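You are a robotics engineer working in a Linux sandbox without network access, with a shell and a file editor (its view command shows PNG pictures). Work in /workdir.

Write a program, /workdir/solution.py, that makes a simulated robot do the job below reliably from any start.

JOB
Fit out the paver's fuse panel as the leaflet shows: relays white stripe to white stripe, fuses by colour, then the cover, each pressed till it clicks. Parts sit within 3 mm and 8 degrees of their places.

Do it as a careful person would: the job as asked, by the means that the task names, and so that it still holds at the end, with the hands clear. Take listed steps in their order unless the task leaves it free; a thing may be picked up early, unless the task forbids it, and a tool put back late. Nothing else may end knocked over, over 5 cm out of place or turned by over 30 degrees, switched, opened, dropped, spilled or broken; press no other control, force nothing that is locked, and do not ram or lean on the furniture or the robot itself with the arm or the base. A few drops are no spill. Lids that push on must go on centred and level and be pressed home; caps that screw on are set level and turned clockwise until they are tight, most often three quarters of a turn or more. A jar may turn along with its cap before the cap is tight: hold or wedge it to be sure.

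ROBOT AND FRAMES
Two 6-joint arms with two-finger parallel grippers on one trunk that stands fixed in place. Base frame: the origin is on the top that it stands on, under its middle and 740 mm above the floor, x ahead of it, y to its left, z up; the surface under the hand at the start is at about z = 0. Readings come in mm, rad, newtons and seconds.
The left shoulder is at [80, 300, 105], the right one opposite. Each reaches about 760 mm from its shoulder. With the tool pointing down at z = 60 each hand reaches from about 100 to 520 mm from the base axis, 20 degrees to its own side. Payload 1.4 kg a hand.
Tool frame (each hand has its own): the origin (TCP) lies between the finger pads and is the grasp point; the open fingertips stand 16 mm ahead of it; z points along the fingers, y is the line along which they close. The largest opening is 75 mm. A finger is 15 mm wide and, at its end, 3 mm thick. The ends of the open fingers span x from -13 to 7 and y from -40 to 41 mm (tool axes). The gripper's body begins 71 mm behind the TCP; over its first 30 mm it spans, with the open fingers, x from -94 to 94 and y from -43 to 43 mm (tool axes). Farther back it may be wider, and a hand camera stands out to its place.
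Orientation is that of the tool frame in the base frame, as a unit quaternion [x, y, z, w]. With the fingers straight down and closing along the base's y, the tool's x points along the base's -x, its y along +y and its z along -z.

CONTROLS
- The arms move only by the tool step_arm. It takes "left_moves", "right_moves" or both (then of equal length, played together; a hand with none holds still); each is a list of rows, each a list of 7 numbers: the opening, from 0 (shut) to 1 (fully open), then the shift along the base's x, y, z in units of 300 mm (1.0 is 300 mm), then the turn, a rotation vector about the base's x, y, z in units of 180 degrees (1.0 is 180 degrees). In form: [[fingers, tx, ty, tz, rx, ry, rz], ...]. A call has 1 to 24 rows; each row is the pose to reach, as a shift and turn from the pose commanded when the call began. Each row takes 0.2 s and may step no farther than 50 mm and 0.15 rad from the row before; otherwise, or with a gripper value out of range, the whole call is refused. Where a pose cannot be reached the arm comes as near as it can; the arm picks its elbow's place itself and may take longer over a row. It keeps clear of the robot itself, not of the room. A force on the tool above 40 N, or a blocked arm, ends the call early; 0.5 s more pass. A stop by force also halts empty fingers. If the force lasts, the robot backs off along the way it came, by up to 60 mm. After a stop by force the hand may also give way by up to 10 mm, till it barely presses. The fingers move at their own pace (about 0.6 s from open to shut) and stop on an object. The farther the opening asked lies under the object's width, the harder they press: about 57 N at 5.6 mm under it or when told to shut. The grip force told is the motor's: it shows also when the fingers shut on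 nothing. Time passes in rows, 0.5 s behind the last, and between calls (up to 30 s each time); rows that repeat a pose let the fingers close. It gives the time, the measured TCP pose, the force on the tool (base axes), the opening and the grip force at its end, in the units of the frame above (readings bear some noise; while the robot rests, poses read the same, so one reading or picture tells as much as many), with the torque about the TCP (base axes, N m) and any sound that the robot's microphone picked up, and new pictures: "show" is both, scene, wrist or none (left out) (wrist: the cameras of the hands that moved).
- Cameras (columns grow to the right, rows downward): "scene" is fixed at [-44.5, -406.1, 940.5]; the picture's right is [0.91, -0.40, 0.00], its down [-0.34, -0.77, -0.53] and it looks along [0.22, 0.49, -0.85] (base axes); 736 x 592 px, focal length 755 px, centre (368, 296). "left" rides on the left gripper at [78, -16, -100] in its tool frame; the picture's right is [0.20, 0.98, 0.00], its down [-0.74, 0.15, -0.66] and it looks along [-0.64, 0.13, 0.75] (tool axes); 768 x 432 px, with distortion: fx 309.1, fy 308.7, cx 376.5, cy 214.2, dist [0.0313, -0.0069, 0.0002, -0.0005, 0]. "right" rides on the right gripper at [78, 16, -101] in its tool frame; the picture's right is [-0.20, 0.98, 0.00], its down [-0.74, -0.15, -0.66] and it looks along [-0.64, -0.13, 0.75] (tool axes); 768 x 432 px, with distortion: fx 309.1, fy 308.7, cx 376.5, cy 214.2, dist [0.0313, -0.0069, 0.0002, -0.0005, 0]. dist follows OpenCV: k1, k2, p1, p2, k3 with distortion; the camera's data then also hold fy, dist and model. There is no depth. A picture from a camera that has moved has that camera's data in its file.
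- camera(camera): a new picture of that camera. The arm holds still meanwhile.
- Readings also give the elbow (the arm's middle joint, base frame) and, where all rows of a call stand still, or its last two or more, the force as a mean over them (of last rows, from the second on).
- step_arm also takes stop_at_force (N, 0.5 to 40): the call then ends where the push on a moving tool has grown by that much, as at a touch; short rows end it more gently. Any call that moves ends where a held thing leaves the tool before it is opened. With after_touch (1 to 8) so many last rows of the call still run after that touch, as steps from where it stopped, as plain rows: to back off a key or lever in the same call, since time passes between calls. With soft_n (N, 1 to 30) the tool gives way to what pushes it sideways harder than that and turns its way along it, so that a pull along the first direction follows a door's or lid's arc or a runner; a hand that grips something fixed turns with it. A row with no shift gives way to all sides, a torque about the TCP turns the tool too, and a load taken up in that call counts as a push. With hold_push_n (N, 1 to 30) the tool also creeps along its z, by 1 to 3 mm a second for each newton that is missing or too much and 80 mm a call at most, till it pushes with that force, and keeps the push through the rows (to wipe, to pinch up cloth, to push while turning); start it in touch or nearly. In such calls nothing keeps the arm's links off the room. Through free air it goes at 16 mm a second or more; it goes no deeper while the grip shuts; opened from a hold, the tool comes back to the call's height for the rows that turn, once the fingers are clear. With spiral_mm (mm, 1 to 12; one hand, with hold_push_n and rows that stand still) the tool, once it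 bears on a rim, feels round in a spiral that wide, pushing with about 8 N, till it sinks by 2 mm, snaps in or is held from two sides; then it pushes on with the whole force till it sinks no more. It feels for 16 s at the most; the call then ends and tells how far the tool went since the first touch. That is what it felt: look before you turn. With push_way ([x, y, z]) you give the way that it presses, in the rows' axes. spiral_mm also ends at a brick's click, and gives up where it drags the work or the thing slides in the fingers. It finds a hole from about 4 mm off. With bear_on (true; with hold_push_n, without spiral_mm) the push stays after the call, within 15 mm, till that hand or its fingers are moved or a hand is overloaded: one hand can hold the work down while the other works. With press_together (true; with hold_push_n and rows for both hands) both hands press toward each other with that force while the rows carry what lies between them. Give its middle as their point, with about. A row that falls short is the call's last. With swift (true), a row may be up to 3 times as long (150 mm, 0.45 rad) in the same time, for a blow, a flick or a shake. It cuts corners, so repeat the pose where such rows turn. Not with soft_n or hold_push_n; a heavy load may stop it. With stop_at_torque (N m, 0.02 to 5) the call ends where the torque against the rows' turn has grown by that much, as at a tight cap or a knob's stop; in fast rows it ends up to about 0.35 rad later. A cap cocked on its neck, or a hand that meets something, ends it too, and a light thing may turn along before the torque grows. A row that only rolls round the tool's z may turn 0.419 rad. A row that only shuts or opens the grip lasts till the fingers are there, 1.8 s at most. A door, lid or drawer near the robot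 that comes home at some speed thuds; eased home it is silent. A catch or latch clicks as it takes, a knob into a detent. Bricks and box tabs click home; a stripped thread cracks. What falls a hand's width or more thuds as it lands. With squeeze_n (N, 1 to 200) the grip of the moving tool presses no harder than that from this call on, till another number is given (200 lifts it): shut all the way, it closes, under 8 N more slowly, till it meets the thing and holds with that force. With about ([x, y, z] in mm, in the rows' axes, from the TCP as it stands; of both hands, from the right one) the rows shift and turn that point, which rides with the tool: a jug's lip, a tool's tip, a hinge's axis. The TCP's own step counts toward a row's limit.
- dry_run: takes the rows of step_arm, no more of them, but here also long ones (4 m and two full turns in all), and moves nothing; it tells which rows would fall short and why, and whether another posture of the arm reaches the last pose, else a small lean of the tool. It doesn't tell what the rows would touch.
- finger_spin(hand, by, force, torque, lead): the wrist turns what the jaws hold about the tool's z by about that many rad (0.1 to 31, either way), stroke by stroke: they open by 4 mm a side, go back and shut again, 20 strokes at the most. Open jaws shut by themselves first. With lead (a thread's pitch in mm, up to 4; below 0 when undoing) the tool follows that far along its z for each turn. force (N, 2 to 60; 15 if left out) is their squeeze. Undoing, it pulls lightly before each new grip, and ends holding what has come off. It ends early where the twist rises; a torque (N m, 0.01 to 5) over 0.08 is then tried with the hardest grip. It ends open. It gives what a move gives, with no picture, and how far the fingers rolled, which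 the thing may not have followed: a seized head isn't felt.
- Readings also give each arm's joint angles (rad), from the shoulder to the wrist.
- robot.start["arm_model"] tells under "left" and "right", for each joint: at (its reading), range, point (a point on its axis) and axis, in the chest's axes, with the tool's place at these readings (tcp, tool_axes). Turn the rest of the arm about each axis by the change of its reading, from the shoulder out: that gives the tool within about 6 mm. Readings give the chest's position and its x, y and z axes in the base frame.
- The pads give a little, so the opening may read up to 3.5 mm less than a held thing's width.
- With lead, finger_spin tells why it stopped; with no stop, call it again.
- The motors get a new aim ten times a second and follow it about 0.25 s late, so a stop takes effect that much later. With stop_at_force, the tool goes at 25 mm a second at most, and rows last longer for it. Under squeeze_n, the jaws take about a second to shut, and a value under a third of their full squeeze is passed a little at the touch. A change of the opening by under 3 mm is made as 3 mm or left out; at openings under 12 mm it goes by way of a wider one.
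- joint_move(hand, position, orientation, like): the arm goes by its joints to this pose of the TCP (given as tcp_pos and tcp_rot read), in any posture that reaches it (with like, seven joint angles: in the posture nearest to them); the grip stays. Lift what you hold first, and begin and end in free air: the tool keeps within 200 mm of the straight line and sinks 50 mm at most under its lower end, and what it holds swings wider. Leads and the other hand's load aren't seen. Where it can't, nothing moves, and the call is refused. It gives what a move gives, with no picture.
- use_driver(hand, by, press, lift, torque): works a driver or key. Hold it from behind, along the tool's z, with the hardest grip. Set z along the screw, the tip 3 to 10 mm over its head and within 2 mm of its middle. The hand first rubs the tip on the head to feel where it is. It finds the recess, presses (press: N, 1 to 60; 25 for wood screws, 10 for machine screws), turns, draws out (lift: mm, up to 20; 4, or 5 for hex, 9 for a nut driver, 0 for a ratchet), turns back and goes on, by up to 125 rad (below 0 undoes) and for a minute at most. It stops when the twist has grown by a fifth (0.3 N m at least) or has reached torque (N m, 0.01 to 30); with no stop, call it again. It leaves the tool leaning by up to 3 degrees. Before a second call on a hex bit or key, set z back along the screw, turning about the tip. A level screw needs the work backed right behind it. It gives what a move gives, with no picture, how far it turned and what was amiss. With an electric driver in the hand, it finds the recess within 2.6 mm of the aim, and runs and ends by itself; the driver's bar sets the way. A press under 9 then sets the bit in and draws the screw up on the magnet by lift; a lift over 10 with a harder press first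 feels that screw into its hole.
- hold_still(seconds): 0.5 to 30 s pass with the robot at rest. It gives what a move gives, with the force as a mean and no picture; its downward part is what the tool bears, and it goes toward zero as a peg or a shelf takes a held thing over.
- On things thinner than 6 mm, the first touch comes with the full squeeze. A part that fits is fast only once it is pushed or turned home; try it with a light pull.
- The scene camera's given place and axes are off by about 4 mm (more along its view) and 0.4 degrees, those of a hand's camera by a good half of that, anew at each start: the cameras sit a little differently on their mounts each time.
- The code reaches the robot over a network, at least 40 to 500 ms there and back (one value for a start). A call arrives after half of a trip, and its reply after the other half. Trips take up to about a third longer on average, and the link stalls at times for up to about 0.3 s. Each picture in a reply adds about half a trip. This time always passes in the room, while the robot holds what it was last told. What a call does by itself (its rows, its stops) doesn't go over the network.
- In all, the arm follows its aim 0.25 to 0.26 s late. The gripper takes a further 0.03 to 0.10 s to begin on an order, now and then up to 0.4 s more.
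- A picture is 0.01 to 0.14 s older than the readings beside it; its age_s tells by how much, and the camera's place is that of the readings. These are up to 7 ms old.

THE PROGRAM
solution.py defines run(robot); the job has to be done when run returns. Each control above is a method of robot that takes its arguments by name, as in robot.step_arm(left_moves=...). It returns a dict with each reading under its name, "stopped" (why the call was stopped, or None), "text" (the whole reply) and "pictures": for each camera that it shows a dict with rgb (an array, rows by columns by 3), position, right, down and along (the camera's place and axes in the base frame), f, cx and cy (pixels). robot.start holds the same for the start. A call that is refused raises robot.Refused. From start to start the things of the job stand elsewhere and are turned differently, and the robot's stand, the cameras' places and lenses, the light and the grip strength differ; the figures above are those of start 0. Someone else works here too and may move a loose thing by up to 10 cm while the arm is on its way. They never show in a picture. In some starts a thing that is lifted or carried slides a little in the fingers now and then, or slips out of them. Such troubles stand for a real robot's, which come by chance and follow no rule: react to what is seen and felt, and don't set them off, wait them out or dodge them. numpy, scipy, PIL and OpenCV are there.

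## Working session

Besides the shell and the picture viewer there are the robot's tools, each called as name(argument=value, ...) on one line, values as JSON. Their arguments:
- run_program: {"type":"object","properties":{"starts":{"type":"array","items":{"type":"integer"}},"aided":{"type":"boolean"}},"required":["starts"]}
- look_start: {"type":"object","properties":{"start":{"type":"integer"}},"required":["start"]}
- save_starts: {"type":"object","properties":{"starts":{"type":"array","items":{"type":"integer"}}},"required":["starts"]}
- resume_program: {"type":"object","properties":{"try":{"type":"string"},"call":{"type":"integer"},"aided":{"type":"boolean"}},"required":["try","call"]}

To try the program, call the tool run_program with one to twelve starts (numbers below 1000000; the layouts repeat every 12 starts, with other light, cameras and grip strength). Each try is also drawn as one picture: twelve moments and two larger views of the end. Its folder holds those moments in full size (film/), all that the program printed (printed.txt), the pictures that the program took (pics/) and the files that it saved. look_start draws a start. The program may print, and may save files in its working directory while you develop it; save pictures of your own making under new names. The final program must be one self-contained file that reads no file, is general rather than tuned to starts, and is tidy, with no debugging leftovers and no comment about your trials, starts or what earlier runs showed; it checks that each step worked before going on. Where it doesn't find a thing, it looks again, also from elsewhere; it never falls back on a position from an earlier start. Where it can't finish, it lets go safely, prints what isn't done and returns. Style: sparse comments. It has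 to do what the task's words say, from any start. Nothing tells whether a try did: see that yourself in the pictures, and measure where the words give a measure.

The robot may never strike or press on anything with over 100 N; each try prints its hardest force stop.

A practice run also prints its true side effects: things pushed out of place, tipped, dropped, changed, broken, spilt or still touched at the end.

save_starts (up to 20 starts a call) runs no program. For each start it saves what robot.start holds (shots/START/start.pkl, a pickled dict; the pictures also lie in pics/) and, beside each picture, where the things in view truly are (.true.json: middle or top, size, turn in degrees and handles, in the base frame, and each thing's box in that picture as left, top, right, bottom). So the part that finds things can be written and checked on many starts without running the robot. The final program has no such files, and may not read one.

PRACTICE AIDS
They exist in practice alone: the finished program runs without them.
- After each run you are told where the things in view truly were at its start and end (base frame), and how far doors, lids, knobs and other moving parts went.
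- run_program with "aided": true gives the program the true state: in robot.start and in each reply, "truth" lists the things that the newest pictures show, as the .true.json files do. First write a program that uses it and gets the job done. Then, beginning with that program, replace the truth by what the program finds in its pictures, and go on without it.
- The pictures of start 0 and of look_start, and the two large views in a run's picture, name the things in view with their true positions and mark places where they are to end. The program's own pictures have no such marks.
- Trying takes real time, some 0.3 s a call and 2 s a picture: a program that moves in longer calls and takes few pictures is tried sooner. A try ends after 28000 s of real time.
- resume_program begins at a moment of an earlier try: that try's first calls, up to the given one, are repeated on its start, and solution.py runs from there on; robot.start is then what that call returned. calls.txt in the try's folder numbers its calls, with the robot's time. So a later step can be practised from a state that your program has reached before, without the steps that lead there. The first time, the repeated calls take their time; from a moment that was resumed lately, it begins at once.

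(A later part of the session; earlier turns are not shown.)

```bash
cd /workdir; cat src/f_parts.py src/g_bench.py
```

```text
# ---------------------------------------------------------------- the parts
# A part's frame: the middle of its head, z up when it is fitted, x across the panel.

def prong(x, y, half_x, half_y, top, bottom):
    edges = plate((x - half_x, y - half_y, bottom), (x + half_x, y + half_y, top), 4.5)
    return [e for e in edges if min(e[0][2], e[1][2]) < top - .1]


FUSE = Shape((-14.3, -3.7, -21.6), (14.3, 3.7, 0), 6., bottom=-34.4, extras=[
    ('steel', 1.1, [e for x in (-8.2, 8.2) for e in prong(x, 0, 4.3, 0, -21.6, -34.4)])])
RELAY = Shape((-13.9, -13.9, -28), (13.9, 13.9, 0), 6., bottom=-38., extras=[
    ('brass', 1.2, [e for pin in ((-10.2, 0, 0, 3.1), (6.2, 0, 3.1, 0), (0, 8.6, 3.1, 0), (0, -8.6, 3.1, 0))
                   for e in prong(*pin, -28, -38)]),
    ('ink', 1., plate((-12.3, -10.5, 0), (-7.3, 10.5, 0), 5.5, 1))])
COVER = Shape((-29.3, -127.3, -36), (29.3, 127.3, 0), 15., extras=[
    ('yellow', 1.5, [e for y in (-96.8, 96.8) for e in plate((-22, y - 17.2, 0), (22, y + 17.2, 0), 9., 1)])])
RACK = Shape((-20.5, -114, -18), (20.5, 114, 0), 20., extras=[
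    ('slit', 1., [e for y in range(-95, 96, 38) for e in plate((-13, y - .8, 0), (13, y + .8, 0), 9., 1)])])
LEAFLET = Shape((3, -212, -2), (305, 212, 0), 30.)

CUBE_TURNS = Rotation.create_group('O').as_matrix().round()
LYING = [rx(90), rx(-90), ry(90), ry(-90)]
RESTS = {FUSE: [rx(90), rx(-90)], RELAY: [np.eye(3), *LYING, rx(180)], COVER: [np.eye(3)]}
NAMES = {FUSE: 'fuse', RELAY: 'relay', COVER: 'cover'}
SEATED = {FUSE: 58., RELAY: 54., COVER: 64.}


def resting(shape, R, x, y):
    """The pose on the table of a part so turned, with the middle of its body over (x, y)."""
    low = (shape.hull @ R[2]).min() - .4 * (shape is FUSE)
    return frame(R, (x - R[0] @ shape.middle, y - R[1] @ shape.middle, -low))


def nearest_rest(shape, pose):
    rest = max(RESTS[shape], key=lambda R: R[2] @ pose[2, :3])
    return resting(shape, rz(heading((pose[:3, :3] @ rest.T)[:, 0])) @ rest, *apply(pose, shape.middle)[:2])


def apart(shape, A, B):
    """How far the body's corners lie from each other in two poses."""
    points = corners(shape.lo, shape.hi)
    return norm(apply(A, points) - apply(B, points), axis=1).max()


class Part:
    """Its pose is known on the table or in the panel; in a hand, `held` is its pose in the tool's frame."""

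    def __init__(self, shape, colour, y=0.):
        self.shape, self.colour = shape, colour
        self.name = NAMES[shape] if shape is COVER else f'{colour} {NAMES[shape]}'
        self.seats = [frame(rz(a), (0, y, SEATED[shape])) for a in ((0,) if shape is RELAY else (0, 180))]
        self.pose = self.held = self.near = None
        self.fitted = False
        self.failures = []

    def place(self, pose):
        """A fuse that stands has its blades down, out of sight."""
        if pose is not None and self.shape is FUSE and pose[2, 2] < -.8:
            pose = pose @ frame(rx(180), 2 * FUSE.middle)
        self.pose = pose

    def middle(self):
        return apply(self.pose, self.shape.middle)

    def boxes(self):
        return [] if self.pose is None else [box(self.pose, self.shape.foot, self.shape.hi + .3)]


def turned(shape, pose):
    """The pose with the body turned in place by every quarter turn."""
    return np.array([pose @ frame(R, shape.middle - R @ shape.middle) for R in CUBE_TURNS])


def fit_loose(evidence, point):
    """The pose of a part that lies or stands somehow near a point, and how sure its way round is."""
    shape = evidence[0].shape
    if shape is FUSE:
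        tilts, yaws, levels = [rx(90), rx(60), rx(120), ry(90), np.eye(3)], range(0, 360, 18), point[2:]
    else:
        tilts, yaws, levels = [np.eye(3), rx(-90)], range(0, 360, 18), (14, 24) if point[2] < 35 else (24, 50)
    places = np.vstack([grid(point[0] + np.arange(-8, 9, 4), point[1] + np.arange(-8, 9, 4), z).reshape(-1, 3) for z in levels])
    seeds = np.array([frame(R, p - R @ shape.middle) for R in [rz(a) @ t for a in yaws for t in tilts] for p in places])
    fits = [refine(evidence, seed, (2, 2, 2, 7, 7, 7)) for seed in best_seeds(evidence[:3], seeds, 3, 2.)]
    pose = max(fits, key=lambda fit: fit[1])[0]
    fits = [refine(evidence, seed, (1, 1, 1, 2, 2, 2), (1., .4)) for seed in best_seeds(evidence, turned(shape, pose), 4, 1.)]
    pose, rate = max(fits, key=lambda fit: fit[1])
    rival = max([r for p, r in fits if p[:3, 2] @ pose[:3, 2] < .7], default=.7 * rate)
    rest = nearest_rest(shape, pose)
    if apart(shape, rest, pose) < 5:
        rest, rest_rate = refine(evidence, rest, (1, 1, 0, 0, 0, 2), (1., .4))
        pose = rest if rest_rate > .88 * rate else pose
    return pose, 1 - rival / max(rate, 1.)


def way_round(evidence, pose):
    """The pose, or the same body turned in place where that fits the pictures clearly better."""
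    shape = evidence[0].shape
    poses = np.array([T for T in turned(shape, pose) if np.abs(np.abs(pose[:3, :3].T @ T[:3, :3]) @ shape.half - shape.half).max() < 1])
    rates, now = rating(evidence, poses, .7), rating(evidence, pose[None], .7)[0]
    say('  way round', float(now), np.sort(rates)[::-1][:3].round())
    return poses[rates.argmax()] if rates.max() > 1.07 * now else pose


def fit_near(evidence, pose, pivot, axes, ranges, spread, count=3):
    """The best pose within ranges of shifts and turns, which favours the expected one, and its rating."""
    steps = np.array(list(itertools.product(*ranges)), float)
    seeds = varied(pose, pivot, axes, steps)
    tolls = 6 * np.square(steps / np.maximum(np.abs(steps).max(0), 1e-3)).sum(1)
    rates, fits = rating(evidence, seeds, 1.2) - tolls, []
    for _ in range(count):
        k = rates.argmax()
        rates[(np.abs(steps - steps[k]) / np.repeat([5, 2.3 * max(spread[3:])], 3)).max(1) < 1] = -np.inf
        fit, rate = refine(evidence, seeds[k], spread, (1., .4, .25), axes, 1.5)
        fits.append((fit, rate - tolls[k]))
    best = max(fits, key=lambda fit: fit[1])
    flipped = way_round(evidence, best[0])
    return best if flipped is best[0] else refine(evidence, flipped, spread, (1., .4, .25), axes, 1.5)


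def sight_axes(evidence, hand, held):
    """Across the line of sight to a held part, nearly along the fingers' closing, and along that line."""
    along = unit(apply(hand @ held, evidence[0].shape.middle) - evidence[0].view.pose[:3, 3])
    across = unit(np.cross(hand[:3, 1], along))
    return np.c_[across, np.cross(along, across), along]


def fit_held(evidence, hand, held, pinch, trust):
    """How a part lies in the fingers now. One picture tells its distance badly, so that is only trusted in part."""
    shape, pose, point = evidence[0].shape, hand @ held, apply(inv(held), pinch)
    turn = min(6., 200 / shape.radius)
    near, far = (fit_near(evidence, pose, point, hand[:3, :3], [shifts, [0], shifts, [0], spaced(swing * turn, turn), [0]],
                          (1.5, .5, 1.5, .7, turn / 1.5, .7), count)
                 for shifts, swing, count in ((spaced(6, 2), 2, 3), (spaced(12, 3), 20 if shape is FUSE else 6, 6)))
    fit = far[0] if far[1] > 1.06 * near[1] else near[0]
    along = sight_axes(evidence, hand, inv(hand) @ fit)[:, 2]
    depth = (apply(fit, point) - apply(pose, point)) @ along
    return inv(hand) @ shift(*-along * (1 - trust) * np.clip(depth, -5, 5)) @ fit, quality(evidence, fit)[0]


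def track_held(evidence, hand, held):
    """The same for a part that should not have moved."""
    fit, _ = refine(evidence, hand @ held, (1.5, .5, .25, .5, 1.2, .5), (1.5, .7, .3), sight_axes(evidence, hand, held), 2.5)
    return inv(hand) @ fit, quality(evidence, fit)[0]


# ---------------------------------------------------------------- looking round

ORIGIN = np.eye(4)
TABLE = box(ORIGIN, (-3000, -3000, -500), (3000, 3000, 0))
PANEL = [box(ORIGIN, (-55, -165, -9), (55, 165, 10)), box(ORIGIN, (-29.5, -126.5, 0), (29.5, 126.5, 28)),
         box(ORIGIN, (-26, -122.5, 0), (26, 122.5, BLOCK_TOP)), box(ORIGIN, (-7, -144, 0), (7, 144, 31))]
BACK_OF_BENCH = [box(ORIGIN, (275, -1500, 0), (1500, 1500, 215)), box(ORIGIN, (412, -1500, 0), (1500, 1500, 1500))]
CLUTTER = box(ORIGIN, (-3000, -3000, 0), (3000, 3000, 45))
LEAFLET_ROOM = box(shift(55) @ frame(ry(25)), (0, -420, -50), (300, 260, 310))


class Bench:
    """What is known of the work place, and the ways to learn more."""

    def __init__(self, robot):
        self.robot = robot
        self.arms = [Arm(robot, 'left'), Arm(robot, 'right')]
        self.stand = np.eye(4)
        self.fixtures, self.unseen = [], [LEAFLET_ROOM]
        self.parts, self.views = [], []
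        self.rng = np.random.default_rng(1)

    def boxes(self, without=None):
        loose = [b for part in self.parts if part is not without for b in part.boxes()]
        return [TABLE, *PANEL, *BACK_OF_BENCH, *self.fixtures, *self.unseen, *robot_boxes(self.stand), *loose]

    def other(self, arm):
        return self.arms[arm is self.arms[0]]

    def room(self, arm):
        return Room([*self.boxes(), CLUTTER, *arm_boxes(self.other(arm))])

    def travel(self, arm, q, margin=15., **options):
        if q is None:
            raise Trouble('out of reach')
        if q is not arm.home:
            self.park(self.other(arm))
        if arm.lost:
            arm.reset()
        for share in (1, 3, .3):
            path = route(arm, q, self.room(arm), share * margin)
            with contextlib.suppress(Barred):
                if path:
                    return arm.send(arm.lead(path), wary=True, **options)
        raise Barred('there is no clear way')

    def park(self, arm):
        if np.abs(arm.q - arm.home).max() > 5:
            self.travel(arm, arm.home, hold=0)

    def look(self, arm):
        """Takes a picture, and lets the panel in it improve the arm's calibration."""
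        view = arm.view()
        view.screens = arm_boxes(self.other(arm))
        self.views.append(view)
        F = arm.predict(view.q)[1]
        F = F[:3] + np.cross(F[3:].T, -view.pose[:3, 3]).T
        reach = 2.5 * np.sqrt(np.trace(F @ arm.doubt @ F.T))
        held = [box(arm.pose() @ arm.part.held, arm.part.shape.foot, arm.part.shape.hi, 2.)] if arm.part else []
        fitted = Room([TABLE, *held] + [b for part in self.parts for b in part.boxes()])
        usable = view.sees(view.project(MARKS[:, :3])) & ~fitted.hides(view.pose[:3, 3], MARKS[:, :3])
        if reach > 25:
            panel = find_panel(view, self.stand)
            if panel is not None:
                view.pose, reach, usable = inv(panel) @ view.pose, 8., np.ones(len(MARKS), bool)
        sighting = sight_panel(view, usable, reach) if reach <= 25 and usable.sum() >= 8 else None
        if sighting is not None:
            say('sight', arm.name, 'reach', reach, gap(sighting[0] @ inv(arm.eye()), arm.pose(view.q)) * [1, 1, 1, 57, 57, 57])
            view.sighted, info = sighting
            view.weight = np.linalg.solve(np.eye(6) + info * np.repeat([.3, .0012], 3) ** 2, info)
            arm.sightings.append(view)
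            arm.calibrate()
        view.pose = arm.predict(view.q)[0]
        note(pose=view.pose, q=view.q)
        return view

    def locate_panel(self):
        """Draws both hands in and finds the panel, which is the frame for all that follows."""
        views = [View(self.robot.start['pictures']['scene'])]
        for arm in self.arms:
            views.append(arm.view())
            arm.reset()
            arm.opening = 0.
        for turn in (0, -30, -55, -10):
            for arm in self.arms:
                arm.send(arm.lead([arm.posture(turn, 200, 205, 12)]), hold=2)
            for attempt in range(2):
                panel = next((T for T in (find_panel(view, self.stand) for view in views) if T is not None), None)
                if panel is not None:
                    self.stand = self.arms[0].stand = self.arms[1].stand = inv(panel)
                    return self.choose_homes()
                views = [arm.view() for arm in self.arms] if attempt == 0 else []
        raise Trouble('the panel is nowhere to be seen')

    def choose_homes(self):
        room = Room(self.boxes())
        for arm in self.arms:
            homes = [arm.posture(65, out, height, 17) for out, height in ((290, 220), (240, 270), (190, 280))]
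            arm.home = max(homes, key=lambda q: min(room.gaps(arm, q, 40).min(), 40))

    def lookouts(self, arm, count, targets, distance, margin):
        """Safe joint angles that put one of the targets in the clear part of the hand's picture."""
        room, found = self.room(arm), []
        for _ in range(60 * count):
            target = targets[self.rng.integers(len(targets))]
            swing = heading(target - apply(arm.base(), (60, 300 * arm.side, 0)))
            yaw, pitch, roll, right, down, far = self.rng.uniform(
                (-115, -25, -25, -.6, -.5, distance[0]), (115, 35, 25, .6, -.25, distance[1]))
            T = tool(target, swing + yaw, pitch, roll) @ shift(*-apply(arm.eye(), far * unit(np.array([right, down, 1]))))
            q = arm.solve(T, 6.)
            if q is not None and room.gaps(arm, q, 40).min() > margin:
                found.append(q)
                if len(found) == count:
                    break
        return found

    def cells(self):
        """Places on the table within reach of a hand."""
        cells = grid(np.arange(-500, 200, 25), np.arange(-600, 601, 25), 12).reshape(-1, 3)
        x, y, _ = apply(inv(self.stand), cells).T
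        inside = (x > -40) & (np.abs(y) < 520) & (np.hypot(x - 60, np.abs(y) - 300) < 620)
        return cells[inside & (Room(robot_boxes(self.stand)).distances(cells).min(0) > 0)]

    def coverage(self, arm, qs, cells):
        """How well each cell shows from each set of joint angles."""
        view = arm.blinkered(self.robot.start['pictures'][arm.name], 0, 12)
        screens = Room(PANEL[:3] + robot_boxes(self.stand) + arm_boxes(self.other(arm)))
        for q in qs:
            view.pose = arm.pose(q) @ arm.eye()
            rays = view.pose[:3, 3] - cells
            shown = view.sees(view.project(cells)) & ~screens.hides(view.pose[:3, 3], cells)
            yield shown * np.minimum(1, (350 / norm(rays, axis=1)) ** 2 * (unit(rays)[:, 2] / .7) ** 2)

    def explore(self, arm, cells, need):
        """Takes pictures till the arm is calibrated and the cells on its side have been seen."""
        self.park(self.other(arm))
        own = apply(inv(self.stand), cells)[:, 1] * arm.side > -40
        qs = self.lookouts(arm, 120, cells[own], (240, 380), 30) if own.any() else []
        if len(arm.sightings) < 9:
            qs += self.lookouts(arm, 80, MARKS[:18, :3], (200, 330), 30)
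        shown = list(self.coverage(arm, qs, np.vstack([MARKS[:, :3], cells])))
        noise = np.diag(np.repeat([.5, .002], 3) ** 2)

        def gain(k):
            marks, table = shown[k][:len(MARKS)], shown[k][len(MARKS):]
            value = 15 * np.minimum(table, need)[own].sum() / max(own.sum(), 1)
            if len(arm.sightings) < 9 and (marks > .6).sum() >= 16:
                F = arm.predict(qs[k])[1]
                value += 1 + .3 * np.linalg.slogdet(np.linalg.solve(noise, F @ arm.doubt @ F.T + noise))[1]
                value += marks.sum() * (not arm.sightings)
            return value

        for _ in range(min(24, len(qs))):
            gains = np.array([gain(k) for k in range(len(qs))])
            if gains.max() < .45:
                break
            k = int(np.argmax(gains * (1 - norm(np.array(qs) - arm.q, axis=1) / 500)))
            q, table = qs.pop(k), shown.pop(k)[len(MARKS):]
            with contextlib.suppress(Trouble):
                self.travel(arm, q, 25, hold=3, show='wrist')
                self.look(arm)
                need -= np.minimum(table, need)

    def survey(self):
        cells = self.cells()
        need = np.full(len(cells), 2.)
        for arm in self.arms[::-1]:
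            self.explore(arm, cells, need)
            if len(arm.sightings) < 5:
                raise Trouble('the panel shows too badly to calibrate the arms on')
        say('views', len(self.views), 'uncovered', int((need > 1).sum()), 'of', len(cells))
        true = np.array([arm.pose(arm.start)[:3, 3] for arm in self.arms])
        read = np.array([chain(arm.start, arm.side)[0][:3, 3] for arm in self.arms])
        R = rz(heading(true[0] - true[1]) - heading(read[0] - read[1]))
        self.stand = frame(R, (true.mean(0) - R @ read.mean(0)) * (1, 1, 0))
        for view in self.views:
            view.pose = view.arm.predict(view.q)[0]

    def close_up(self, point, others, distance):
        """A picture of a point, from another side than the other views."""
        best, screens = [], Room(PANEL[:3] + robot_boxes(self.stand))
        for arm in self.arms:
            for q in self.lookouts(arm, 40, [point], (distance, distance + 90), 18):
                eye = (arm.pose(q) @ arm.eye())[:3, 3]
                if not screens.hides(eye, point[None] + 4 * UP)[0]:
                    apart = min([60.] + [angle(eye - point, view.pose[:3, 3] - point) for view in others])
                    busy = np.abs(self.other(arm).q - self.other(arm).home).max() > 5
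                    value = (apart - norm(eye - point) / 4 - abs(angle(eye - point, UP) - 30) / 1.5
                             - norm(q - arm.q) / 12 - 20 * busy)
                    best.append((value, arm, q))
        if not best:
            raise Trouble('no place to look from')
        _, arm, q = max(best, key=lambda entry: entry[0])
        self.travel(arm, q, hold=3, show='wrist')
        return self.look(arm)
```

```bash
cd /workdir; cat src/h_find.py src/i_plan.py
```

```text
# ---------------------------------------------------------------- finding things

CHART_X, CHART_Y = np.arange(-520., 270., 4.), np.arange(-640., 640., 4.)
LEVELS = (4., 14., 26., 40.)


class Finder(Bench):
    """Finds the rack, the leaflet and the parts in the pictures."""

    def screens(self, view):
        return Room(PANEL[:3] + self.fixtures + robot_boxes(self.stand) + view.screens)

    def clarity(self, view, points):
        """How well each point shows in a view; zero where it is hidden."""
        eye = view.pose[:3, 3]
        shown = ((points - eye) @ view.pose[:3, 2] > 40) & view.sees(view.project(points))
        shown[shown] = ~self.screens(view).hides(eye, points[shown])
        return shown * (250 / norm(eye - points, axis=1)) ** 2 * np.maximum(unit(eye - points)[:, 2], 0)

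    def witnesses(self, views, points, count):
        """The views that show some points best, from different sides."""
        middle, chosen = points.mean(0), []
        values = np.array([self.clarity(view, points) for view in views])
        values = values.mean(1) * (values > 0).mean(1)
        while len(chosen) < count and values.max() > .02:
            chosen.append(views[int(values.argmax())])
            values *= [min(1., angle(view.pose[:3, 3] - middle, chosen[-1].pose[:3, 3] - middle) / 25) ** 2 for view in views]
        return chosen

    def chart(self, views, paints, levels):
        """Per paint and level, a map of how well the views agree that the paint is there."""
        cells = np.array([grid(CHART_X, CHART_Y, z) for z in levels])
        total, maps = np.full(cells.shape[:3], .03), {paint: np.zeros(cells.shape[:3]) for paint in paints}
        for view in views:
            pixels, masks = view.project(cells), paint_masks(view)
            weight = view.sees(pixels) * 1.
            weight[weight > 0] = np.sqrt(self.clarity(view, cells[weight > 0]))
            total += weight
            for paint in paints:
                maps[paint] += weight * view.sample(pixels, masks[paint]().astype(np.float32))
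        return {paint: (maps[paint] / total).astype(np.float32) for paint in paints}

    def find_bar(self, views, shape, colour, patches):
        """A long flat thing on the table, from a pattern of (paint, weight, half width, from, to) on its top."""
        top = -shape.lo[2]
        maps = self.chart(views, {patch[0] for patch in patches}, [top])
        offsets, found = grid(*[np.arange(-160., 161., 4.)] * 2, 0), []
        for yaw in range(0, 180, 6):
            x, y, _ = np.abs(np.moveaxis(offsets @ rz(yaw), -1, 0))
            match = 0
            for paint, weight, half, near, far in patches:
                kernel = ((x < half) & (y >= near) & (y < far)).astype(np.float32)
                match += weight * cv2.filter2D(maps[paint][0], -1, kernel / kernel.sum())
            i, j = np.unravel_index(match.argmax(), match.shape)
            found.append((match[i, j], frame(rz(yaw), (CHART_X[i], CHART_Y[j], top))))
        pose = max(found, key=lambda entry: entry[0])[1]
        views = self.witnesses(views, apply(pose, corners(shape.lo, shape.hi) * (1, 1, 0)), 5)
        if views:
            evidence = [Evidence(view, shape, colour, apply(pose, shape.middle), 30) for view in views]
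            pose = max((refine(evidence, pose @ shift(0, y), (4, 4, 0, 0, 0, 2), (3., 1.5, .5)) for y in (-12, 0, 12)),
                       key=lambda fit: fit[1])[0]
            say('bar', colour, pose[:3, 3], heading(pose[:, 0]), np.array(quality(evidence, pose)))
            if quality(evidence, pose)[0] > .3:
                return pose
        return None

    def find_fixtures(self):
        """Puts the true leaflet and rack in the place of the room that was kept free for them."""
        seeds = np.array([frame(rz(yaw), (x, y, 0)) @ frame(ry(-60))
                          for x in range(50, 230, 15) for y in range(-300, 300, 20) for yaw in range(-35, 36, 7)])
        board = grid(np.arange(100, 201, 50), np.arange(-300, 201, 100), 60).reshape(-1, 3)
        evidence = [Evidence(view, LEAFLET, 'pale', board.mean(0), 300) for view in self.witnesses(self.views, board, 6)]
        if evidence:
            pose = max((refine(evidence, seed, (8, 12, 0, 0, 0, 4), (8., 4., 2., 1.))
                        for seed in best_seeds(evidence, seeds, 3, 10.)), key=lambda fit: fit[1])[0]
            say('leaflet', pose[:3, 3], heading(pose[:, 0]), np.array(quality(evidence, pose)))
            if quality(evidence, pose)[0] > .2:
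                self.fixtures.append(box(pose, (0, -214, -160), (308, 214, 0), 3.))
                self.fixtures.append(box(pose @ frame(ry(60)), (0, -214, 0), (200, 214, 6), 3.))
                self.unseen.pop()
        pose = self.find_bar(self.views, RACK, 'pale', [('pale', 2, 20, 0, 118), ('pale', -2, 40, 0, 150)])
        if pose is not None:
            self.fixtures += [box(pose, RACK.lo, RACK.hi), box(pose, (-21, -138, -18), (21, 138, -13)),
                              box(pose, (-6, -133, -18), (6, 133, -8))]

    def find_cover(self, part, views):
        part.pose = self.find_bar(views, COVER, 'dark', [('yellow', 1, 20, 82, 112), ('dark', .5, 26, 0, 76)])

    def judge(self, part, views, point):
        """Fits a part near a point; gives its merit, its pose and how sure its way round is."""
        views = self.witnesses(views, point + corners((-10, -10, 2), (10, 10, 8)), 4)
        if not views:
            return 0., None, 0.
        evidence = [Evidence(view, part.shape, part.colour, point) for view in views]
        pose, sure = fit_loose(evidence, point)
        outline, filled, _ = quality(evidence, pose)
        say('  fit', part.name, apply(pose, part.shape.middle), pose[:3, 2], len(views), float(outline), float(filled), float(sure))
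        odd = apart(part.shape, pose, nearest_rest(part.shape, pose)) > 1
        return outline * min(1., filled / .6) * (1 - .15 * odd) * (1 - .25 * (len(views) == 1)), pose, sure

    def find_small(self, parts, views):
        """Looks for fuses and relays wherever the views agree on their colours."""
        maps = self.chart(views, {'brass'} | {part.colour for part in parts}, LEVELS)
        pins = .25 + .75 * ramp(cv2.dilate(cv2.blur(maps['brass'][1], (2, 2)), np.ones((13, 13))), .05, .3)
        for part in parts:
            size, power = (3, 1) if part.shape is FUSE else (5, 4 if part.colour == 'grey' else 2)
            likely = np.array([(cv2.blur(level, (size, size)) - 1.2 * cv2.blur(level, (3 * size + 6,) * 2)) * (1 - z / 120)
                               for level, z in zip(maps[part.colour] ** power, LEVELS)])
            likely *= pins if part.shape is RELAY else 1
            index = np.argwhere(likely > .04)
            points = np.c_[CHART_X[index[:, 1]], CHART_Y[index[:, 2]], np.array(LEVELS)[index[:, 0]]]
            taken = PANEL + self.fixtures + robot_boxes(self.stand) + [b for other in self.parts for b in other.boxes()]
            room = Room(taken).distances(points).min(0) if len(points) else np.zeros(0)
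            values = likely[tuple(index.T)] * ramp(room, -4, 3 if part.shape is FUSE else 12)
            best = (.33, None)
            for _ in range(10):
                if values.max(initial=0) < .04 or best[0] > .5:
                    break
                point = points[values.argmax()]
                say('  try', part.name, point, float(values.max()))
                merit, pose, _ = self.judge(part, views, point)
                if merit > best[0] and Room(taken).distances(apply(pose, part.shape.middle)[None]).min() > .7 * part.shape.half.min():
                    best = merit, pose
                values[norm(points[:, :2] - point[:2], axis=1) < 22] = 0
            part.place(best[1])

    def find(self, parts, views):
        for part in parts:
            part.pose = None
            if part.shape is COVER:
                self.find_cover(part, views)
        small = [part for part in parts if part.shape is not COVER]
        if small:
            self.find_small(sorted(small, key=lambda part: part.shape is RELAY), views)


# ---------------------------------------------------------------- planning
# A part goes to its place through grips; between two grips it is set down where the next one is easy.

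PAD = np.array([-1., 0., 10.])
PINCH = np.array([-2., 0., 11.7])
BULK = np.array([(-94., 0., -71., 0.), (0., 0., -63., 0.), (78., 0., -100., 22.)])
HOVER = 45.
STAGE_COST = 1.5
GRIP_POINTS = {FUSE: [(0, 0, -3), (0, 0, -11), (0, 0, -18)], RELAY: [(0, 0, -9), (0, 0, -14)],
               COVER: [(0, 0, -14), (0, 45, -14), (0, -45, -14)]}
LEAN_LIMIT = {FUSE: 36., RELAY: 22., COVER: 10.}
USUAL_STAGES = {FUSE: 1, RELAY: 2, COVER: 1}
PIVOT_LEAN = 14.
PIVOT_GAP = 6.

Grip = collections.namedtuple('Grip', 'cost tool held span')
Step = collections.namedtuple('Step', 'cost kind arm tool goal', defaults=(None,) * 4)
NO_WAY = Step(np.inf)


def span(shape, held):
    """The width of a held part between the fingers."""
    return (shape.hi - shape.foot)[np.abs(held[1, :3]).argmax()]


def lean(held):
    """How far a held part's pins point from along the fingers towards the camera."""
    return heading(-held[[2, 0], 2])


def grip_on(shape, pose, axis, way, pitch, point, skew=0., roll=0.):
    """The grip that closes along one of a part's axes on one of its points; its tool pose is in the part's frame."""
    closing = way * pose[:3, axis]
    T = frame(rz(heading(closing) - 90 + skew) @ rx(roll * (90 - angle(closing, UP)))) @ tool((0, 0, 0), 0, pitch)
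    T = shift(*apply(pose, point)) @ T @ shift(*-PAD)
    T[2, 3] += max(0., .8 - apply(T, corners((-9, -24, 16), (6, 24, 16)))[:, 2].min())
    held = inv(T) @ pose
    R = rotation(np.cross(way * held[:3, axis], (0, 1, 0))) @ held[:3, :3]
    cost = (abs(pitch) / (40 if shape is FUSE else 150) + abs(skew) / 15 + 2. * (axis == 2)
            + min(norm(np.subtract(point, GRIP_POINTS[shape][0])) / 40, .4))
    held = frame(R, apply(held, point) * (1, 0, 1) - R @ point)
    if (Room([box(held, shape.foot, shape.hi)]).distances(BULK[:, :3]) - BULK[:, 3]).min() < 6:
        cost = np.inf
    return Grip(cost, inv(pose) @ T, held, span(shape, held))


def closing_axes(shape, pose):
    return [axis for axis in range(3) if abs(pose[2, axis]) < .6 and (shape.hi - shape.foot)[axis] < 65]


def plain_grips(shape, pose):
    for axis, way, pitch in itertools.product(closing_axes(shape, pose), (1, -1), (0, 15, -15, 30, -30, 45, -40)):
        for point in GRIP_POINTS[shape] if axis < 2 else [(0, 0, shape.bottom / 2)]:
            yield grip_on(shape, pose, axis, way, pitch, point)


def odd_grips(shape, pose, rng):
    """A random choice of grips, for a part in a tight spot."""
    for axis, way, _ in itertools.product(closing_axes(shape, pose), (1, -1), range(150)):
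        point = shape.middle + np.maximum(shape.half - 3.7, 0) * rng.uniform(-1, 1, 3) * (.6, .6, 1)
        point[axis] = (shape.hi + shape.foot)[axis] / 2
        yield grip_on(shape, pose, axis, way, rng.uniform(-42, 45), point, rng.normal(0, 7), rng.uniform())


def pivot_point(held):
    """Where a fuse turns between the pads, and how far that is from its tips."""
    depth = apply(inv(held), (.5, 0, 12.5))[2]
    return apply(held, (0, 0, depth)), depth - FUSE.bottom


def pivot_path(held, y):
    """Tool poses that stand a fuse up by its tips against the far side of the block."""
    point, length = pivot_point(held)
    pitch, path = np.clip(lean(held) - 42, 0, 55), []
    for s in np.linspace(0, 1, 19):
        tips, tilt = np.array([29.7 - 2 * s, y, 23 + 4.5 * s]), (lean(held) - pitch) * ramp(s, .6, 0)
        path.append(tool(tips + length * ry(tilt) @ UP, 0, pitch * ramp(s, 1, .25)) @ shift(*-point))
    return path


def pivoted(held):
    """The fuse creeps outward as it swings, so that its head all but stays in place."""
    point = (held[:3, 3] + PINCH) / 2
    return shift(*point) @ frame(ry(PIVOT_LEAN - lean(held))) @ shift(*-point) @ held


class Plan:
    """Finds the next step of the easiest way to bring one part to its place."""

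    def __init__(self, bench, part):
        self.arms, self.part, self.shape = bench.arms, part, part.shape
        self.rooms = {arm: Room(bench.boxes(part) + arm_boxes(other, other.home, 65.)[:1])
                      for arm, other in zip(self.arms, self.arms[::-1])}
        self.rng = np.random.default_rng(len(part.failures))
        spots = grid(np.arange(-290, 71, 30), np.arange(-440, 441, 30), 6).reshape(-1, 3)
        self.clutter = Room(bench.boxes(part)[1:])
        self.spots = spots[self.clutter.distances(spots).min(0) > 42]
        self.memory = {}

    def strain(self, arm, T, width, hover=HOVER):
        """How awkward a pose of the tool is; infinite where it cannot be taken."""
        q = arm.solve(T)
        above = None if q is None else arm.solve(raised(T, hover))
        if above is None:
            return np.inf
        gaps = self.rooms[arm].gaps(arm, q, width)
        own = min(gaps[-1], arm.leeway(above))
        bulk = (apply(T, BULK[:, :3])[:, 2] - BULK[:, 3]).min()
        if min(gaps.min(), own, bulk - 4) < .3:
            return np.inf
        ends = min(np.minimum(a - arm.limits[:, 0], arm.limits[:, 1] - a).min() for a in (q, above))
        failures = sum(norm(gap(T, F) * (1, 1, 1, 60, 60, 60)) < 14 for who, F in self.part.failures if who is arm)
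        return (1.2 * ramp(gaps[1:-1].min(), 9, 0) ** 2 + 1.8 * ramp(own, 32, 0) ** 2 + ramp(bulk, 14, 4)
                + .6 * ramp(ends, 12, 3) + .8 * ramp(q[2], 60, 28) + abs(q[4] - 90) / 250 + 1.2 * failures)

    def reach(self, arm, pose, grip):
        """The cost of taking a grip, with the tool's pose and the opening for it."""
        best = (np.inf, None, None)
        if grip.cost < np.inf and arm.solve(pose @ grip.tool) is not None:
            for rise, spare in itertools.product((0., 1.5, 3.2), (17., 10., 5.)):
                T, width, toll = raised(pose @ grip.tool, rise), min(grip.span + spare, 75.), rise / 6 + (17 - spare) / 25
                if toll < best[0]:
                    best = min(best, (toll + self.strain(arm, T, width), T, width), key=lambda entry: entry[0])
        return best

    def insertion(self, arm, held):
        best = NO_WAY
        for seat in self.part.seats:
            T = seat @ inv(held)
            slant = angle(T[:3, 2], -UP)
            if slant < LEAN_LIMIT[self.shape] and norm(apply(inv(held), PAD)[:2]) < 20:
                cost = self.strain(arm, T, span(self.shape, held) + 7) + .8 * ramp(slant / LEAN_LIMIT[self.shape], .6, 1)
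                best = min(best, Step(cost, 'insert', arm, T, seat), key=lambda step: step.cost)
        return best

    def pivot(self, arm, held):
        best = NO_WAY
        if self.shape is FUSE and abs(held[1, 0]) > .9 and 30 < lean(held) < 125 and pivot_point(held)[1] > 25:
            for y in range(-100, 101, 25):
                path = pivot_path(held, y)
                start = shift(PIVOT_GAP) @ path[0]
                cost = max(self.strain(arm, start, 29), *(self.strain(arm, T, 29, 0) for T in path[6::6]))
                cost += abs(y - self.part.seats[0][1, 3]) / 2000 + ramp(lean(held), 95, 125)
                best = min(best, Step(cost, 'pivot', arm, start, y), key=lambda step: step.cost)
            best = best._replace(cost=best.cost + .3 + self.insertion(arm, pivoted(held)).cost)
        return best

    def regrips(self, rest, stages):
        """The grips that lead on from a resting part, the most promising first."""
        key = (rest.round(2).tobytes(), stages)
        if key not in self.memory:
            options = [(grip.cost + self.from_hand(arm, grip.held, stages).cost, arm, grip)
                       for grip in plain_grips(self.shape, resting(self.shape, rest, 0, 0)) if grip.cost < 1 for arm in self.arms]
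            self.memory[key] = sorted((o for o in options if o[0] < np.inf), key=lambda o: o[0])[:8]
        return self.memory[key]

    def staging(self, arm, held, stages, choice):
        rests = [R for R in RESTS[self.shape] if angle((R @ held[:3, :3].T)[:, 2], -UP) < 56
                 and abs((R @ held[:3, :3].T)[2, 1]) < .2 and self.regrips(R, stages - 1)]
        best, found = NO_WAY, 0
        for _ in range(200 * choice if rests and len(self.spots) else 0):
            rest, spot = rests[self.rng.integers(len(rests))], self.spots[self.rng.integers(len(self.spots))]
            pose = resting(self.shape, rz(self.rng.uniform(0, 360)) @ rest, *spot[:2])
            T = raised(pose @ inv(held), 2)
            cost = STAGE_COST + norm(spot) / 900 + self.strain(arm, T, min(span(self.shape, held) + 16, 75))
            if cost == np.inf or self.clutter.distances(apply(pose, self.shape.hull)).min() < 14:
                continue
            onward = np.inf
            for later, taker, grip in self.regrips(rest, stages - 1):
                if later < onward:
                    onward = min(onward, later + self.strain(taker, pose @ grip.tool, min(grip.span + 20, 75)))
            found += onward < np.inf
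            best = min(best, Step(cost + onward, 'set_down', arm, T, pose), key=lambda step: step.cost)
            if found == choice:
                break
        return best

    def from_hand(self, arm, held, stages, choice=4):
        key = (arm.name, (held.round(2) + 0.).tobytes(), stages, choice)
        if key not in self.memory:
            if stages == 0:
                steps = [self.insertion(arm, held), self.pivot(arm, held)]
            else:
                steps = [self.from_hand(arm, held, stages - 1, choice)]
                if steps[0].cost > STAGE_COST * stages + .5:
                    steps.append(self.staging(arm, held, stages, choice))
            self.memory[key] = min(steps, key=lambda step: step.cost)
        return self.memory[key]

    def anywhere(self, arm):
        """Puts a held part on the table, whatever may be done with it next."""
        best, held = NO_WAY, self.part.held
        for _ in range(300 if len(self.spots) else 0):
            T = tool(self.spots[self.rng.integers(len(self.spots))], *self.rng.uniform((0, -40), (360, 45)))
            T = raised(T, 1.5 - apply(T, np.vstack([apply(held, self.shape.hull), corners((-9, -30, 16), (6, 30, 16))]))[:, 2].min())
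            pose = T @ held
            if self.clutter.distances(apply(pose, self.shape.hull)).min() > 14:
                cost = self.strain(arm, T, min(arm.width + 16, 75)) + apart(self.shape, pose, nearest_rest(self.shape, pose)) / 10
                best = min(best, Step(cost + norm(T[:2, 3]) / 900, 'set_down', arm, T, pose), key=lambda step: step.cost)
        return best

    def allowed(self, arm, T):
        """Once a part has given trouble, asks the robot whether it would let a hand go to a pose near its body."""
        q, above = arm.solve(T), arm.solve(raised(T, HOVER))
        if not self.part.failures or arm.leeway(q) > 40 or norm(gap(T, arm.pose())[3:]) > 2.6:
            return True
        key = (arm.name, T.tobytes())
        if key not in self.memory:
            ways = [np.r_[a, np.sign(q - above)[1:4], b, a] for a in (1, -1) for b in (1, -1)]
            self.memory[key] = arm.may_go([*np.linspace(arm.aim, above, 8)[1:], *(q + way * arm.play.mean(0) for way in ways)])
        return self.memory[key]

    def takings(self, pose, grips):
        options = [(grip.cost + cost, arm, grip._replace(tool=inv(pose) @ T), width) for grip in grips for arm in self.arms
                   for cost, T, width in [self.reach(arm, pose, grip)] if cost < np.inf]
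        return sorted(options, key=lambda option: option[0])

    def from_table(self, pose):
        options = self.takings(pose, plain_grips(self.shape, pose))
        options = [option for option in options[:60] if self.allowed(option[1], pose @ option[2].tool)]
        if not options or options[0][0] > 2:
            odd = self.takings(pose, odd_grips(self.shape, pose, self.rng))[:60]
            options += itertools.islice((option for option in odd if self.allowed(option[1], pose @ option[2].tool)), 12)
            options.sort(key=lambda option: option[0])
        best = NO_WAY
        for stages in range(4):
            if stages <= USUAL_STAGES[self.shape] or best is NO_WAY:
                for cost, arm, grip, width in options:
                    if cost + STAGE_COST * stages + .5 * (stages > 0) < best.cost:
                        cost += self.from_hand(arm, grip.held, stages).cost
                        best = min(best, Step(cost, 'take', arm, pose @ grip.tool, (grip, width)), key=lambda step: step.cost)
        return best

    def next_step(self, arm):
        """The next step for the part, which `arm` holds if it is given."""
        if arm is None:
            return self.from_table(self.part.pose)
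        for stages in (USUAL_STAGES[self.shape], 3):
            step = self.from_hand(arm, self.part.held, stages, 25)
            if step.kind:
                return step
        return self.anywhere(arm)
```

```bash
cd /workdir; cat src/j_work.py
```

```text
# ---------------------------------------------------------------- the work

# Heights over its seat at which a part meets the panel, and under which it has entered.
MOUTH = {FUSE: 12.4, RELAY: 10., COVER: 8.}
ENTERED = {FUSE: 7.8, RELAY: 7., COVER: 4.5}
PUSHES = {FUSE: (4, 8, 11, 14, 17, 20, 23, 26), RELAY: (5, 10, 15, 19, 23, 27, 31), COVER: (4, 9, 13, 17, 21, 25, 29)}
FEELS = [(0, 0), (0, 0), (0, 1.4), (0, -1.4)]
FINGERTIPS = (-1.5, 0, 16)
PIVOT_LEAD = 10.
TIME_LIMIT = 5000.


class Fitter(Finder):
    """Carries out the steps, and checks each of them."""

    def holder(self, part):
        return next((arm for arm in self.arms if arm.part is part), None)

    def search(self, part):
        """Looks for a part round where it was last known, then all over the table."""
        first = len(self.views)
        for distance in (200, 240, 280) if part.near is not None else ():
            with contextlib.suppress(Trouble):
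                self.close_up(part.near, self.views[first:], distance)
            if len(self.views) > first + 1:
                self.find([part], self.views[first:])
            if part.pose is not None:
                return
        self.survey()
        self.find([part], self.views[first:])
        if part.pose is None:
            raise Trouble('it is nowhere to be seen')

    def recheck(self, part, view):
        """Updates the pose of a part that should lie where it did; gives how far it has changed."""
        shape, before = part.shape, part.pose
        evidence = [Evidence(view, shape, part.colour, part.middle(), 25)]
        odd, turn = apart(shape, before, nearest_rest(shape, before)) > 1, 200 / shape.radius
        pose, _ = fit_near(evidence, before, shape.middle, np.eye(3), [spaced(6, 3)] * 2 + [[0]] * 3 + [spaced(2.1 * turn, turn)],
                           (1.5, 1.5, odd, 2 * odd, 2 * odd, turn / 3))
        outline, filled, shown = quality(evidence, pose)
        say('recheck', part.name, apart(shape, before, pose), np.array([outline, filled, shown]), audit(part, pose))
        note(fit=(part.name, pose), before=before)
        confirmed = part.near is not None and norm(part.near - part.middle()) < 6
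        if shown > .25 and outline * min(1., filled / .4) < (.25 if confirmed else .5):
            part.near, part.pose = part.middle(), None
            return np.inf
        part.place(pose if shown > .25 else before)
        return apart(shape, before, part.pose)

    def held_evidence(self, arm):
        part, view, hand = arm.part, copy.copy(self.look(arm)), arm.pose()
        view.blind = np.zeros_like(view.blind)
        view.hide(apply(hand, hand_pieces(0)[2]), 2)
        note(hand=hand, before=part.held)
        return [Evidence(view, part.shape, part.colour, apply(hand @ part.held, part.shape.middle), 40)]

    def measure(self, arm, trust):
        """Finds out how a part lies between the fingers."""
        part = arm.part
        if abs(part.held[1, 2]) > .9 and part.shape is FUSE:
            part.held = shift(0, part.held[1, 2] * (arm.width + .7) / 2 - part.held[1, 3]) @ part.held
        elif not -4 < arm.width - span(part.shape, part.held) < 3:
            raise Trouble('it has slipped')
        held, found = fit_held(self.held_evidence(arm), arm.pose(), part.held, PINCH, trust)
        say('measure', part.name, apart(part.shape, part.held, held), 'lean %.0f' % lean(held), held[:3, 3].round(1), float(found), audit(part, arm.pose() @ held))
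        note(fit=(part.name, arm.pose() @ held))
        if found < .35 or arm.width < 3.5:
            raise Trouble('it has slipped')
        part.held = held

    def unmoved(self, arm):
        """Whether the held part lies in the fingers as it did; if not, it is measured anew, off the dark panel."""
        part = arm.part
        held, found = track_held(self.held_evidence(arm), arm.pose(), part.held)
        say('track', part.name, apart(part.shape, part.held, held), 'lean %.0f' % lean(held), held[:3, 3].round(1), float(found), audit(part, arm.pose() @ held))
        note(fit=(part.name, arm.pose() @ held))
        if arm.width > 3.5 and found > .42 and apart(part.shape, part.held, held) < 1.3 + part.shape.radius / 100:
            part.held = held
            return True
        if Room(PANEL).distances(arm.pose()[None, :3, 3] * (1, 1, 0)).min() < 0:
            arm.slide(raised(arm.pose(), max(0., 110 - arm.pose()[2, 3])), 10.)
            arm.slide(shift(-80) @ arm.pose(), hold=3)
        self.measure(arm, .7)
        return False

    def hover(self, arm, T, show='wrist'):
        self.travel(arm, arm.solve(raised(T, HOVER), 1.), hold=3, show=show)

    def carry(self, arm, T):
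        """Brings the held part over a pose of the tool; tells whether it has stayed as it was in the fingers."""
        self.hover(arm, T)
        return self.unmoved(arm)

    def descend(self, arm, T, heights, tip=FINGERTIPS, **options):
        for height in heights:
            goal = raised(T, height)
            arm.slide(goal, 8.)
            if apply(arm.pose(), tip)[2] - apply(goal, tip)[2] > 6:
                raise Trouble('something is in the way')
            arm.settle(goal, tip, **options)
            say('  down', height, gap(arm.pose() @ shift(*tip), goal @ shift(*tip)) * [1, 1, 1, 57, 57, 57])

    def rise(self, arm, **options):
        arm.slide(raised(arm.pose(), HOVER), 10., **options)

    def release(self, arm, pose, spare):
        part = arm.part
        part.pose, part.held, arm.part = pose, None, None
        arm.grip(min(arm.width + spare, 75.))
        self.rise(arm)

    def take(self, part, arm, goal):
        grip, opening = goal
        arm.opening = opening / 75
        self.hover(arm, part.pose @ grip.tool)
        if self.recheck(part, self.look(arm)) > 6:
            return
        T = part.pose @ grip.tool
        self.descend(arm, T, (26, 13), within=1.2, tries=2)
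        self.descend(arm, T, (0,), within=1., tries=3)
        off = np.clip(apply(inv(arm.pose()) @ T, PAD) - PAD, -6, 6) * (1, 0, 1)
        arm.grip(0, 6)
        say('gripped', arm.width, grip.span)
        if not -(15 if grip.span > 30 and part.shape is FUSE else 4) < arm.width - grip.span < 2.5:
            arm.grip(opening)
            raise Trouble('the fingers missed it')
        part.pose, part.held, arm.part = None, shift(*off) @ grip.held, part
        self.rise(arm, hold=3, show='wrist')
        self.measure(arm, .5)

    def lower_and_release(self, part, arm, T):
        self.descend(arm, T, (16, 4), apply(part.held, part.shape.middle), within=2., tries=1)
        arm.slide(raised(T, -1.5), 2.)
        self.release(arm, nearest_rest(part.shape, arm.pose() @ part.held), 16)

    def set_down(self, part, arm, pose):
        if self.carry(arm, pose @ inv(part.held)):
            self.lower_and_release(part, arm, pose @ inv(part.held))

    def pivot(self, part, arm, y):
        """Lets a loosely held fuse swing down; the soft arm has to lead its path to get the push."""
        if self.carry(arm, shift(PIVOT_GAP) @ pivot_path(part.held, y)[0]):
            path = pivot_path(part.held, y)
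            self.descend(arm, shift(PIVOT_GAP) @ path[0], (12, 0), apply(part.held, (0, 0, FUSE.bottom)), within=1.5, tries=2)
            arm.grip(0, squeeze=2)
            arm.follow([shift(x) @ path[0] for x in np.linspace(PIVOT_GAP, -PIVOT_LEAD, 5)[1:]]
                       + [shift(-PIVOT_LEAD) @ T for T in path[1:]])
            say('  pivoted', gap(arm.pose(), path[-1]) * [1, 1, 1, 57, 57, 57], arm.reply[arm.name + '_finger_force'])
            arm.grip(0)
            part.held = pivoted(part.held)
            arm.slide(shift(6, 0, HOVER) @ arm.pose(), 10., hold=3, show='wrist')
            self.measure(arm, .25)

    def bear_down(self, arm, T, tip, forces, entered=np.inf):
        """Pushes harder and harder till there is a click; gives the heights over T at the first touch and afterwards."""
        def miss():
            return apply(arm.pose(), tip) - apply(T, tip)

        clicks, heights = arm.clicks, []
        with contextlib.suppress(Trouble):
            for force in forces:
                arm.push(T, tip, force, hold=2)
                say('  push', force, gap(arm.pose() @ shift(*tip), T @ shift(*tip)) * [1, 1, 1, 57, 57, 57], arm.reply.get('heard'))
                heights.append(miss()[2])
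                blocked = len(heights) > 2 and heights[-1] > entered
                if arm.clicks > clicks or blocked or heights[-1] < -7 or norm(miss()[:2]) > 11:
                    break
        arm.push(T, tip, 1., hold=2)
        return (heights + [miss()[2]])[0], miss()[2]

    def insert(self, part, arm, seat):
        shape, mouth = part.shape, MOUTH[part.shape]
        if not self.carry(arm, seat @ inv(part.held)):
            return

        def line_up(heights, **options):
            T, tip = shift(*feel) @ seat @ inv(part.held), apply(part.held, (0, 0, shape.bottom))
            self.descend(arm, T, heights, tip, lever=max(50., 1.6 * shape.radius), **options)
            return T, tip

        for attempt, feel in enumerate(FEELS):
            line_up((mouth + 5,) if attempt else (mouth + 18, mouth + 5), within=1.5, tries=2)
            arm.send([], 2, 'wrist')
            if not self.unmoved(arm):
                return
            T, tip = line_up((mouth + 2.5,), within=.55, tries=12)
            clicks = arm.clicks
            arm.slide(raised(T, mouth - 3), 2.)
            touch, height = self.bear_down(arm, T, tip, PUSHES[shape], ENTERED[shape] + 2.5 * (attempt % 2))
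            part.fitted = arm.clicks > clicks
            say('inserted', part.fitted, float(touch), gap(arm.pose() @ part.held, seat) * [1, 1, 1, 57, 57, 57])
            if part.fitted or -7 < height < ENTERED[shape] - 1:
                self.release(arm, seat if part.fitted else raised(seat, max(height, 0)), 17 if shape is COVER else 8)
                return None if part.fitted else self.press(part, arm, T, seat)
            # Where the part met the panel tells its distance from the camera better than a picture does.
            sight = unit(apply(part.held, shape.middle) - arm.eye()[:3, 3])
            part.held = shift(*sight * np.clip(touch - mouth + .5, -3, 2)) @ part.held
            arm.slide(raised(arm.pose(), 8), 4.)
        raise Trouble('it will not go in')

    def press(self, part, arm, T, seat):
        """Presses a part that has entered its place home with the shut fingers."""
        top, clicks = frame(T[:3, :3], seat[:3, 3]) @ shift(*-np.array(FINGERTIPS)), arm.clicks
        arm.grip(0)
        self.descend(arm, top, (MOUTH[part.shape] + 3,), within=.8, tries=6)
        arm.slide(raised(top, part.pose[2, 3] - seat[2, 3] - 1), 3.)
        self.bear_down(arm, top, FINGERTIPS, (4, 9, 14, 19, 23, 27, 30))
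        part.fitted = arm.clicks > clicks
        say('pressed', part.fitted, gap(arm.pose(), top))
        self.rise(arm)
        if not part.fitted:
            raise Trouble('it did not click')
        part.pose = seat

    def put_away(self, arm):
        """Gets rid of a held part on a free spot, where it can be looked for."""
        part = arm.part
        for _ in range(3):
            step = Plan(self, part).anywhere(arm) if arm.part else NO_WAY
            if step.kind:
                part.failures.append((arm, step.tool))
                with contextlib.suppress(Trouble):
                    self.hover(arm, step.tool, None)
                    self.lower_and_release(part, arm, step.tool)

    def recover(self, arm, trouble):
        """Finds out whether a hand still has its part, and gets it into free air."""
        part = arm.part
        if part:
            with contextlib.suppress(Trouble):
                arm.grip(0)
            if arm.width < 3.5:
                part.near, part.held, arm.part = arm.pose()[:3, 3] * (1, 1, 0), None, None
        if arm.pose()[2, 3] < 100:
            with contextlib.suppress(Trouble):
                self.rise(arm)
        if arm.part and 'slipped' in str(trouble):
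            self.put_away(arm)

    def work_on(self, part):
        """Takes step after step with one part, till it is fitted or has given trouble too often."""
        troubles = 0
        for _ in range(24):
            if part.fitted or troubles > 2 or max(arm.reply['time_s'] for arm in self.arms) > TIME_LIMIT:
                break
            step = NO_WAY
            try:
                if part.pose is None and part.held is None:
                    self.search(part)
                step = Plan(self, part).next_step(self.holder(part))
                if step.kind is None:
                    part.near, part.pose = part.near if part.pose is None else part.middle(), None
                    raise Trouble('there is no way to bring it to its place')
                say('==', part.name, step.kind, step.arm.name, float(step.cost), step.tool[:3, 3].round(), 'tilt %.0f' % angle(step.tool[:3, 2], -UP), 't=%d' % step.arm.reply['time_s'])
                getattr(self, step.kind)(part, step.arm, step.goal)
            except Trouble as trouble:
                print(f'{part.name}: {trouble}')
                troubles += .3 if isinstance(trouble, Barred) else 1
                if step.kind:
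                    part.failures.append((step.arm, step.tool))
                    self.recover(step.arm, trouble)
        if self.holder(part):
            self.put_away(self.holder(part))

    def do_job(self):
        self.locate_panel()
        self.survey()
        self.find_fixtures()
        self.find(self.parts, self.views)
        say('found', [(part.name[:3], part.pose is not None and audit(part, part.pose)) for part in self.parts])
        relays, fuses, cover = ([part for part in self.parts if part.shape is shape] for shape in (RELAY, FUSE, COVER))
        for part in ORDER(relays, fuses):
            self.work_on(part)
        if all(part.fitted for part in relays + fuses):
            for part in cover * 2:
                self.work_on(part)


def run(robot):
    fitter = Fitter(robot)
    fitter.parts = ([Part(RELAY, *place) for place in zip(SOCKET_COLOURS, SOCKET_Y)]
                    + [Part(FUSE, *place) for place in zip(SLOT_COLOURS, SLOT_Y)] + [Part(COVER, 'dark')])
    note(fitter=watch(fitter))
    try:
        fitter.do_job()
    except Trouble as trouble:
        print(trouble)
    for arm in fitter.arms:
        with contextlib.suppress(Trouble):
            fitter.park(arm)
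    missing = [part.name for part in fitter.parts if not part.fitted]
    print('Not fitted: ' + ', '.join(missing) if missing else 'The panel is fitted out.')
```

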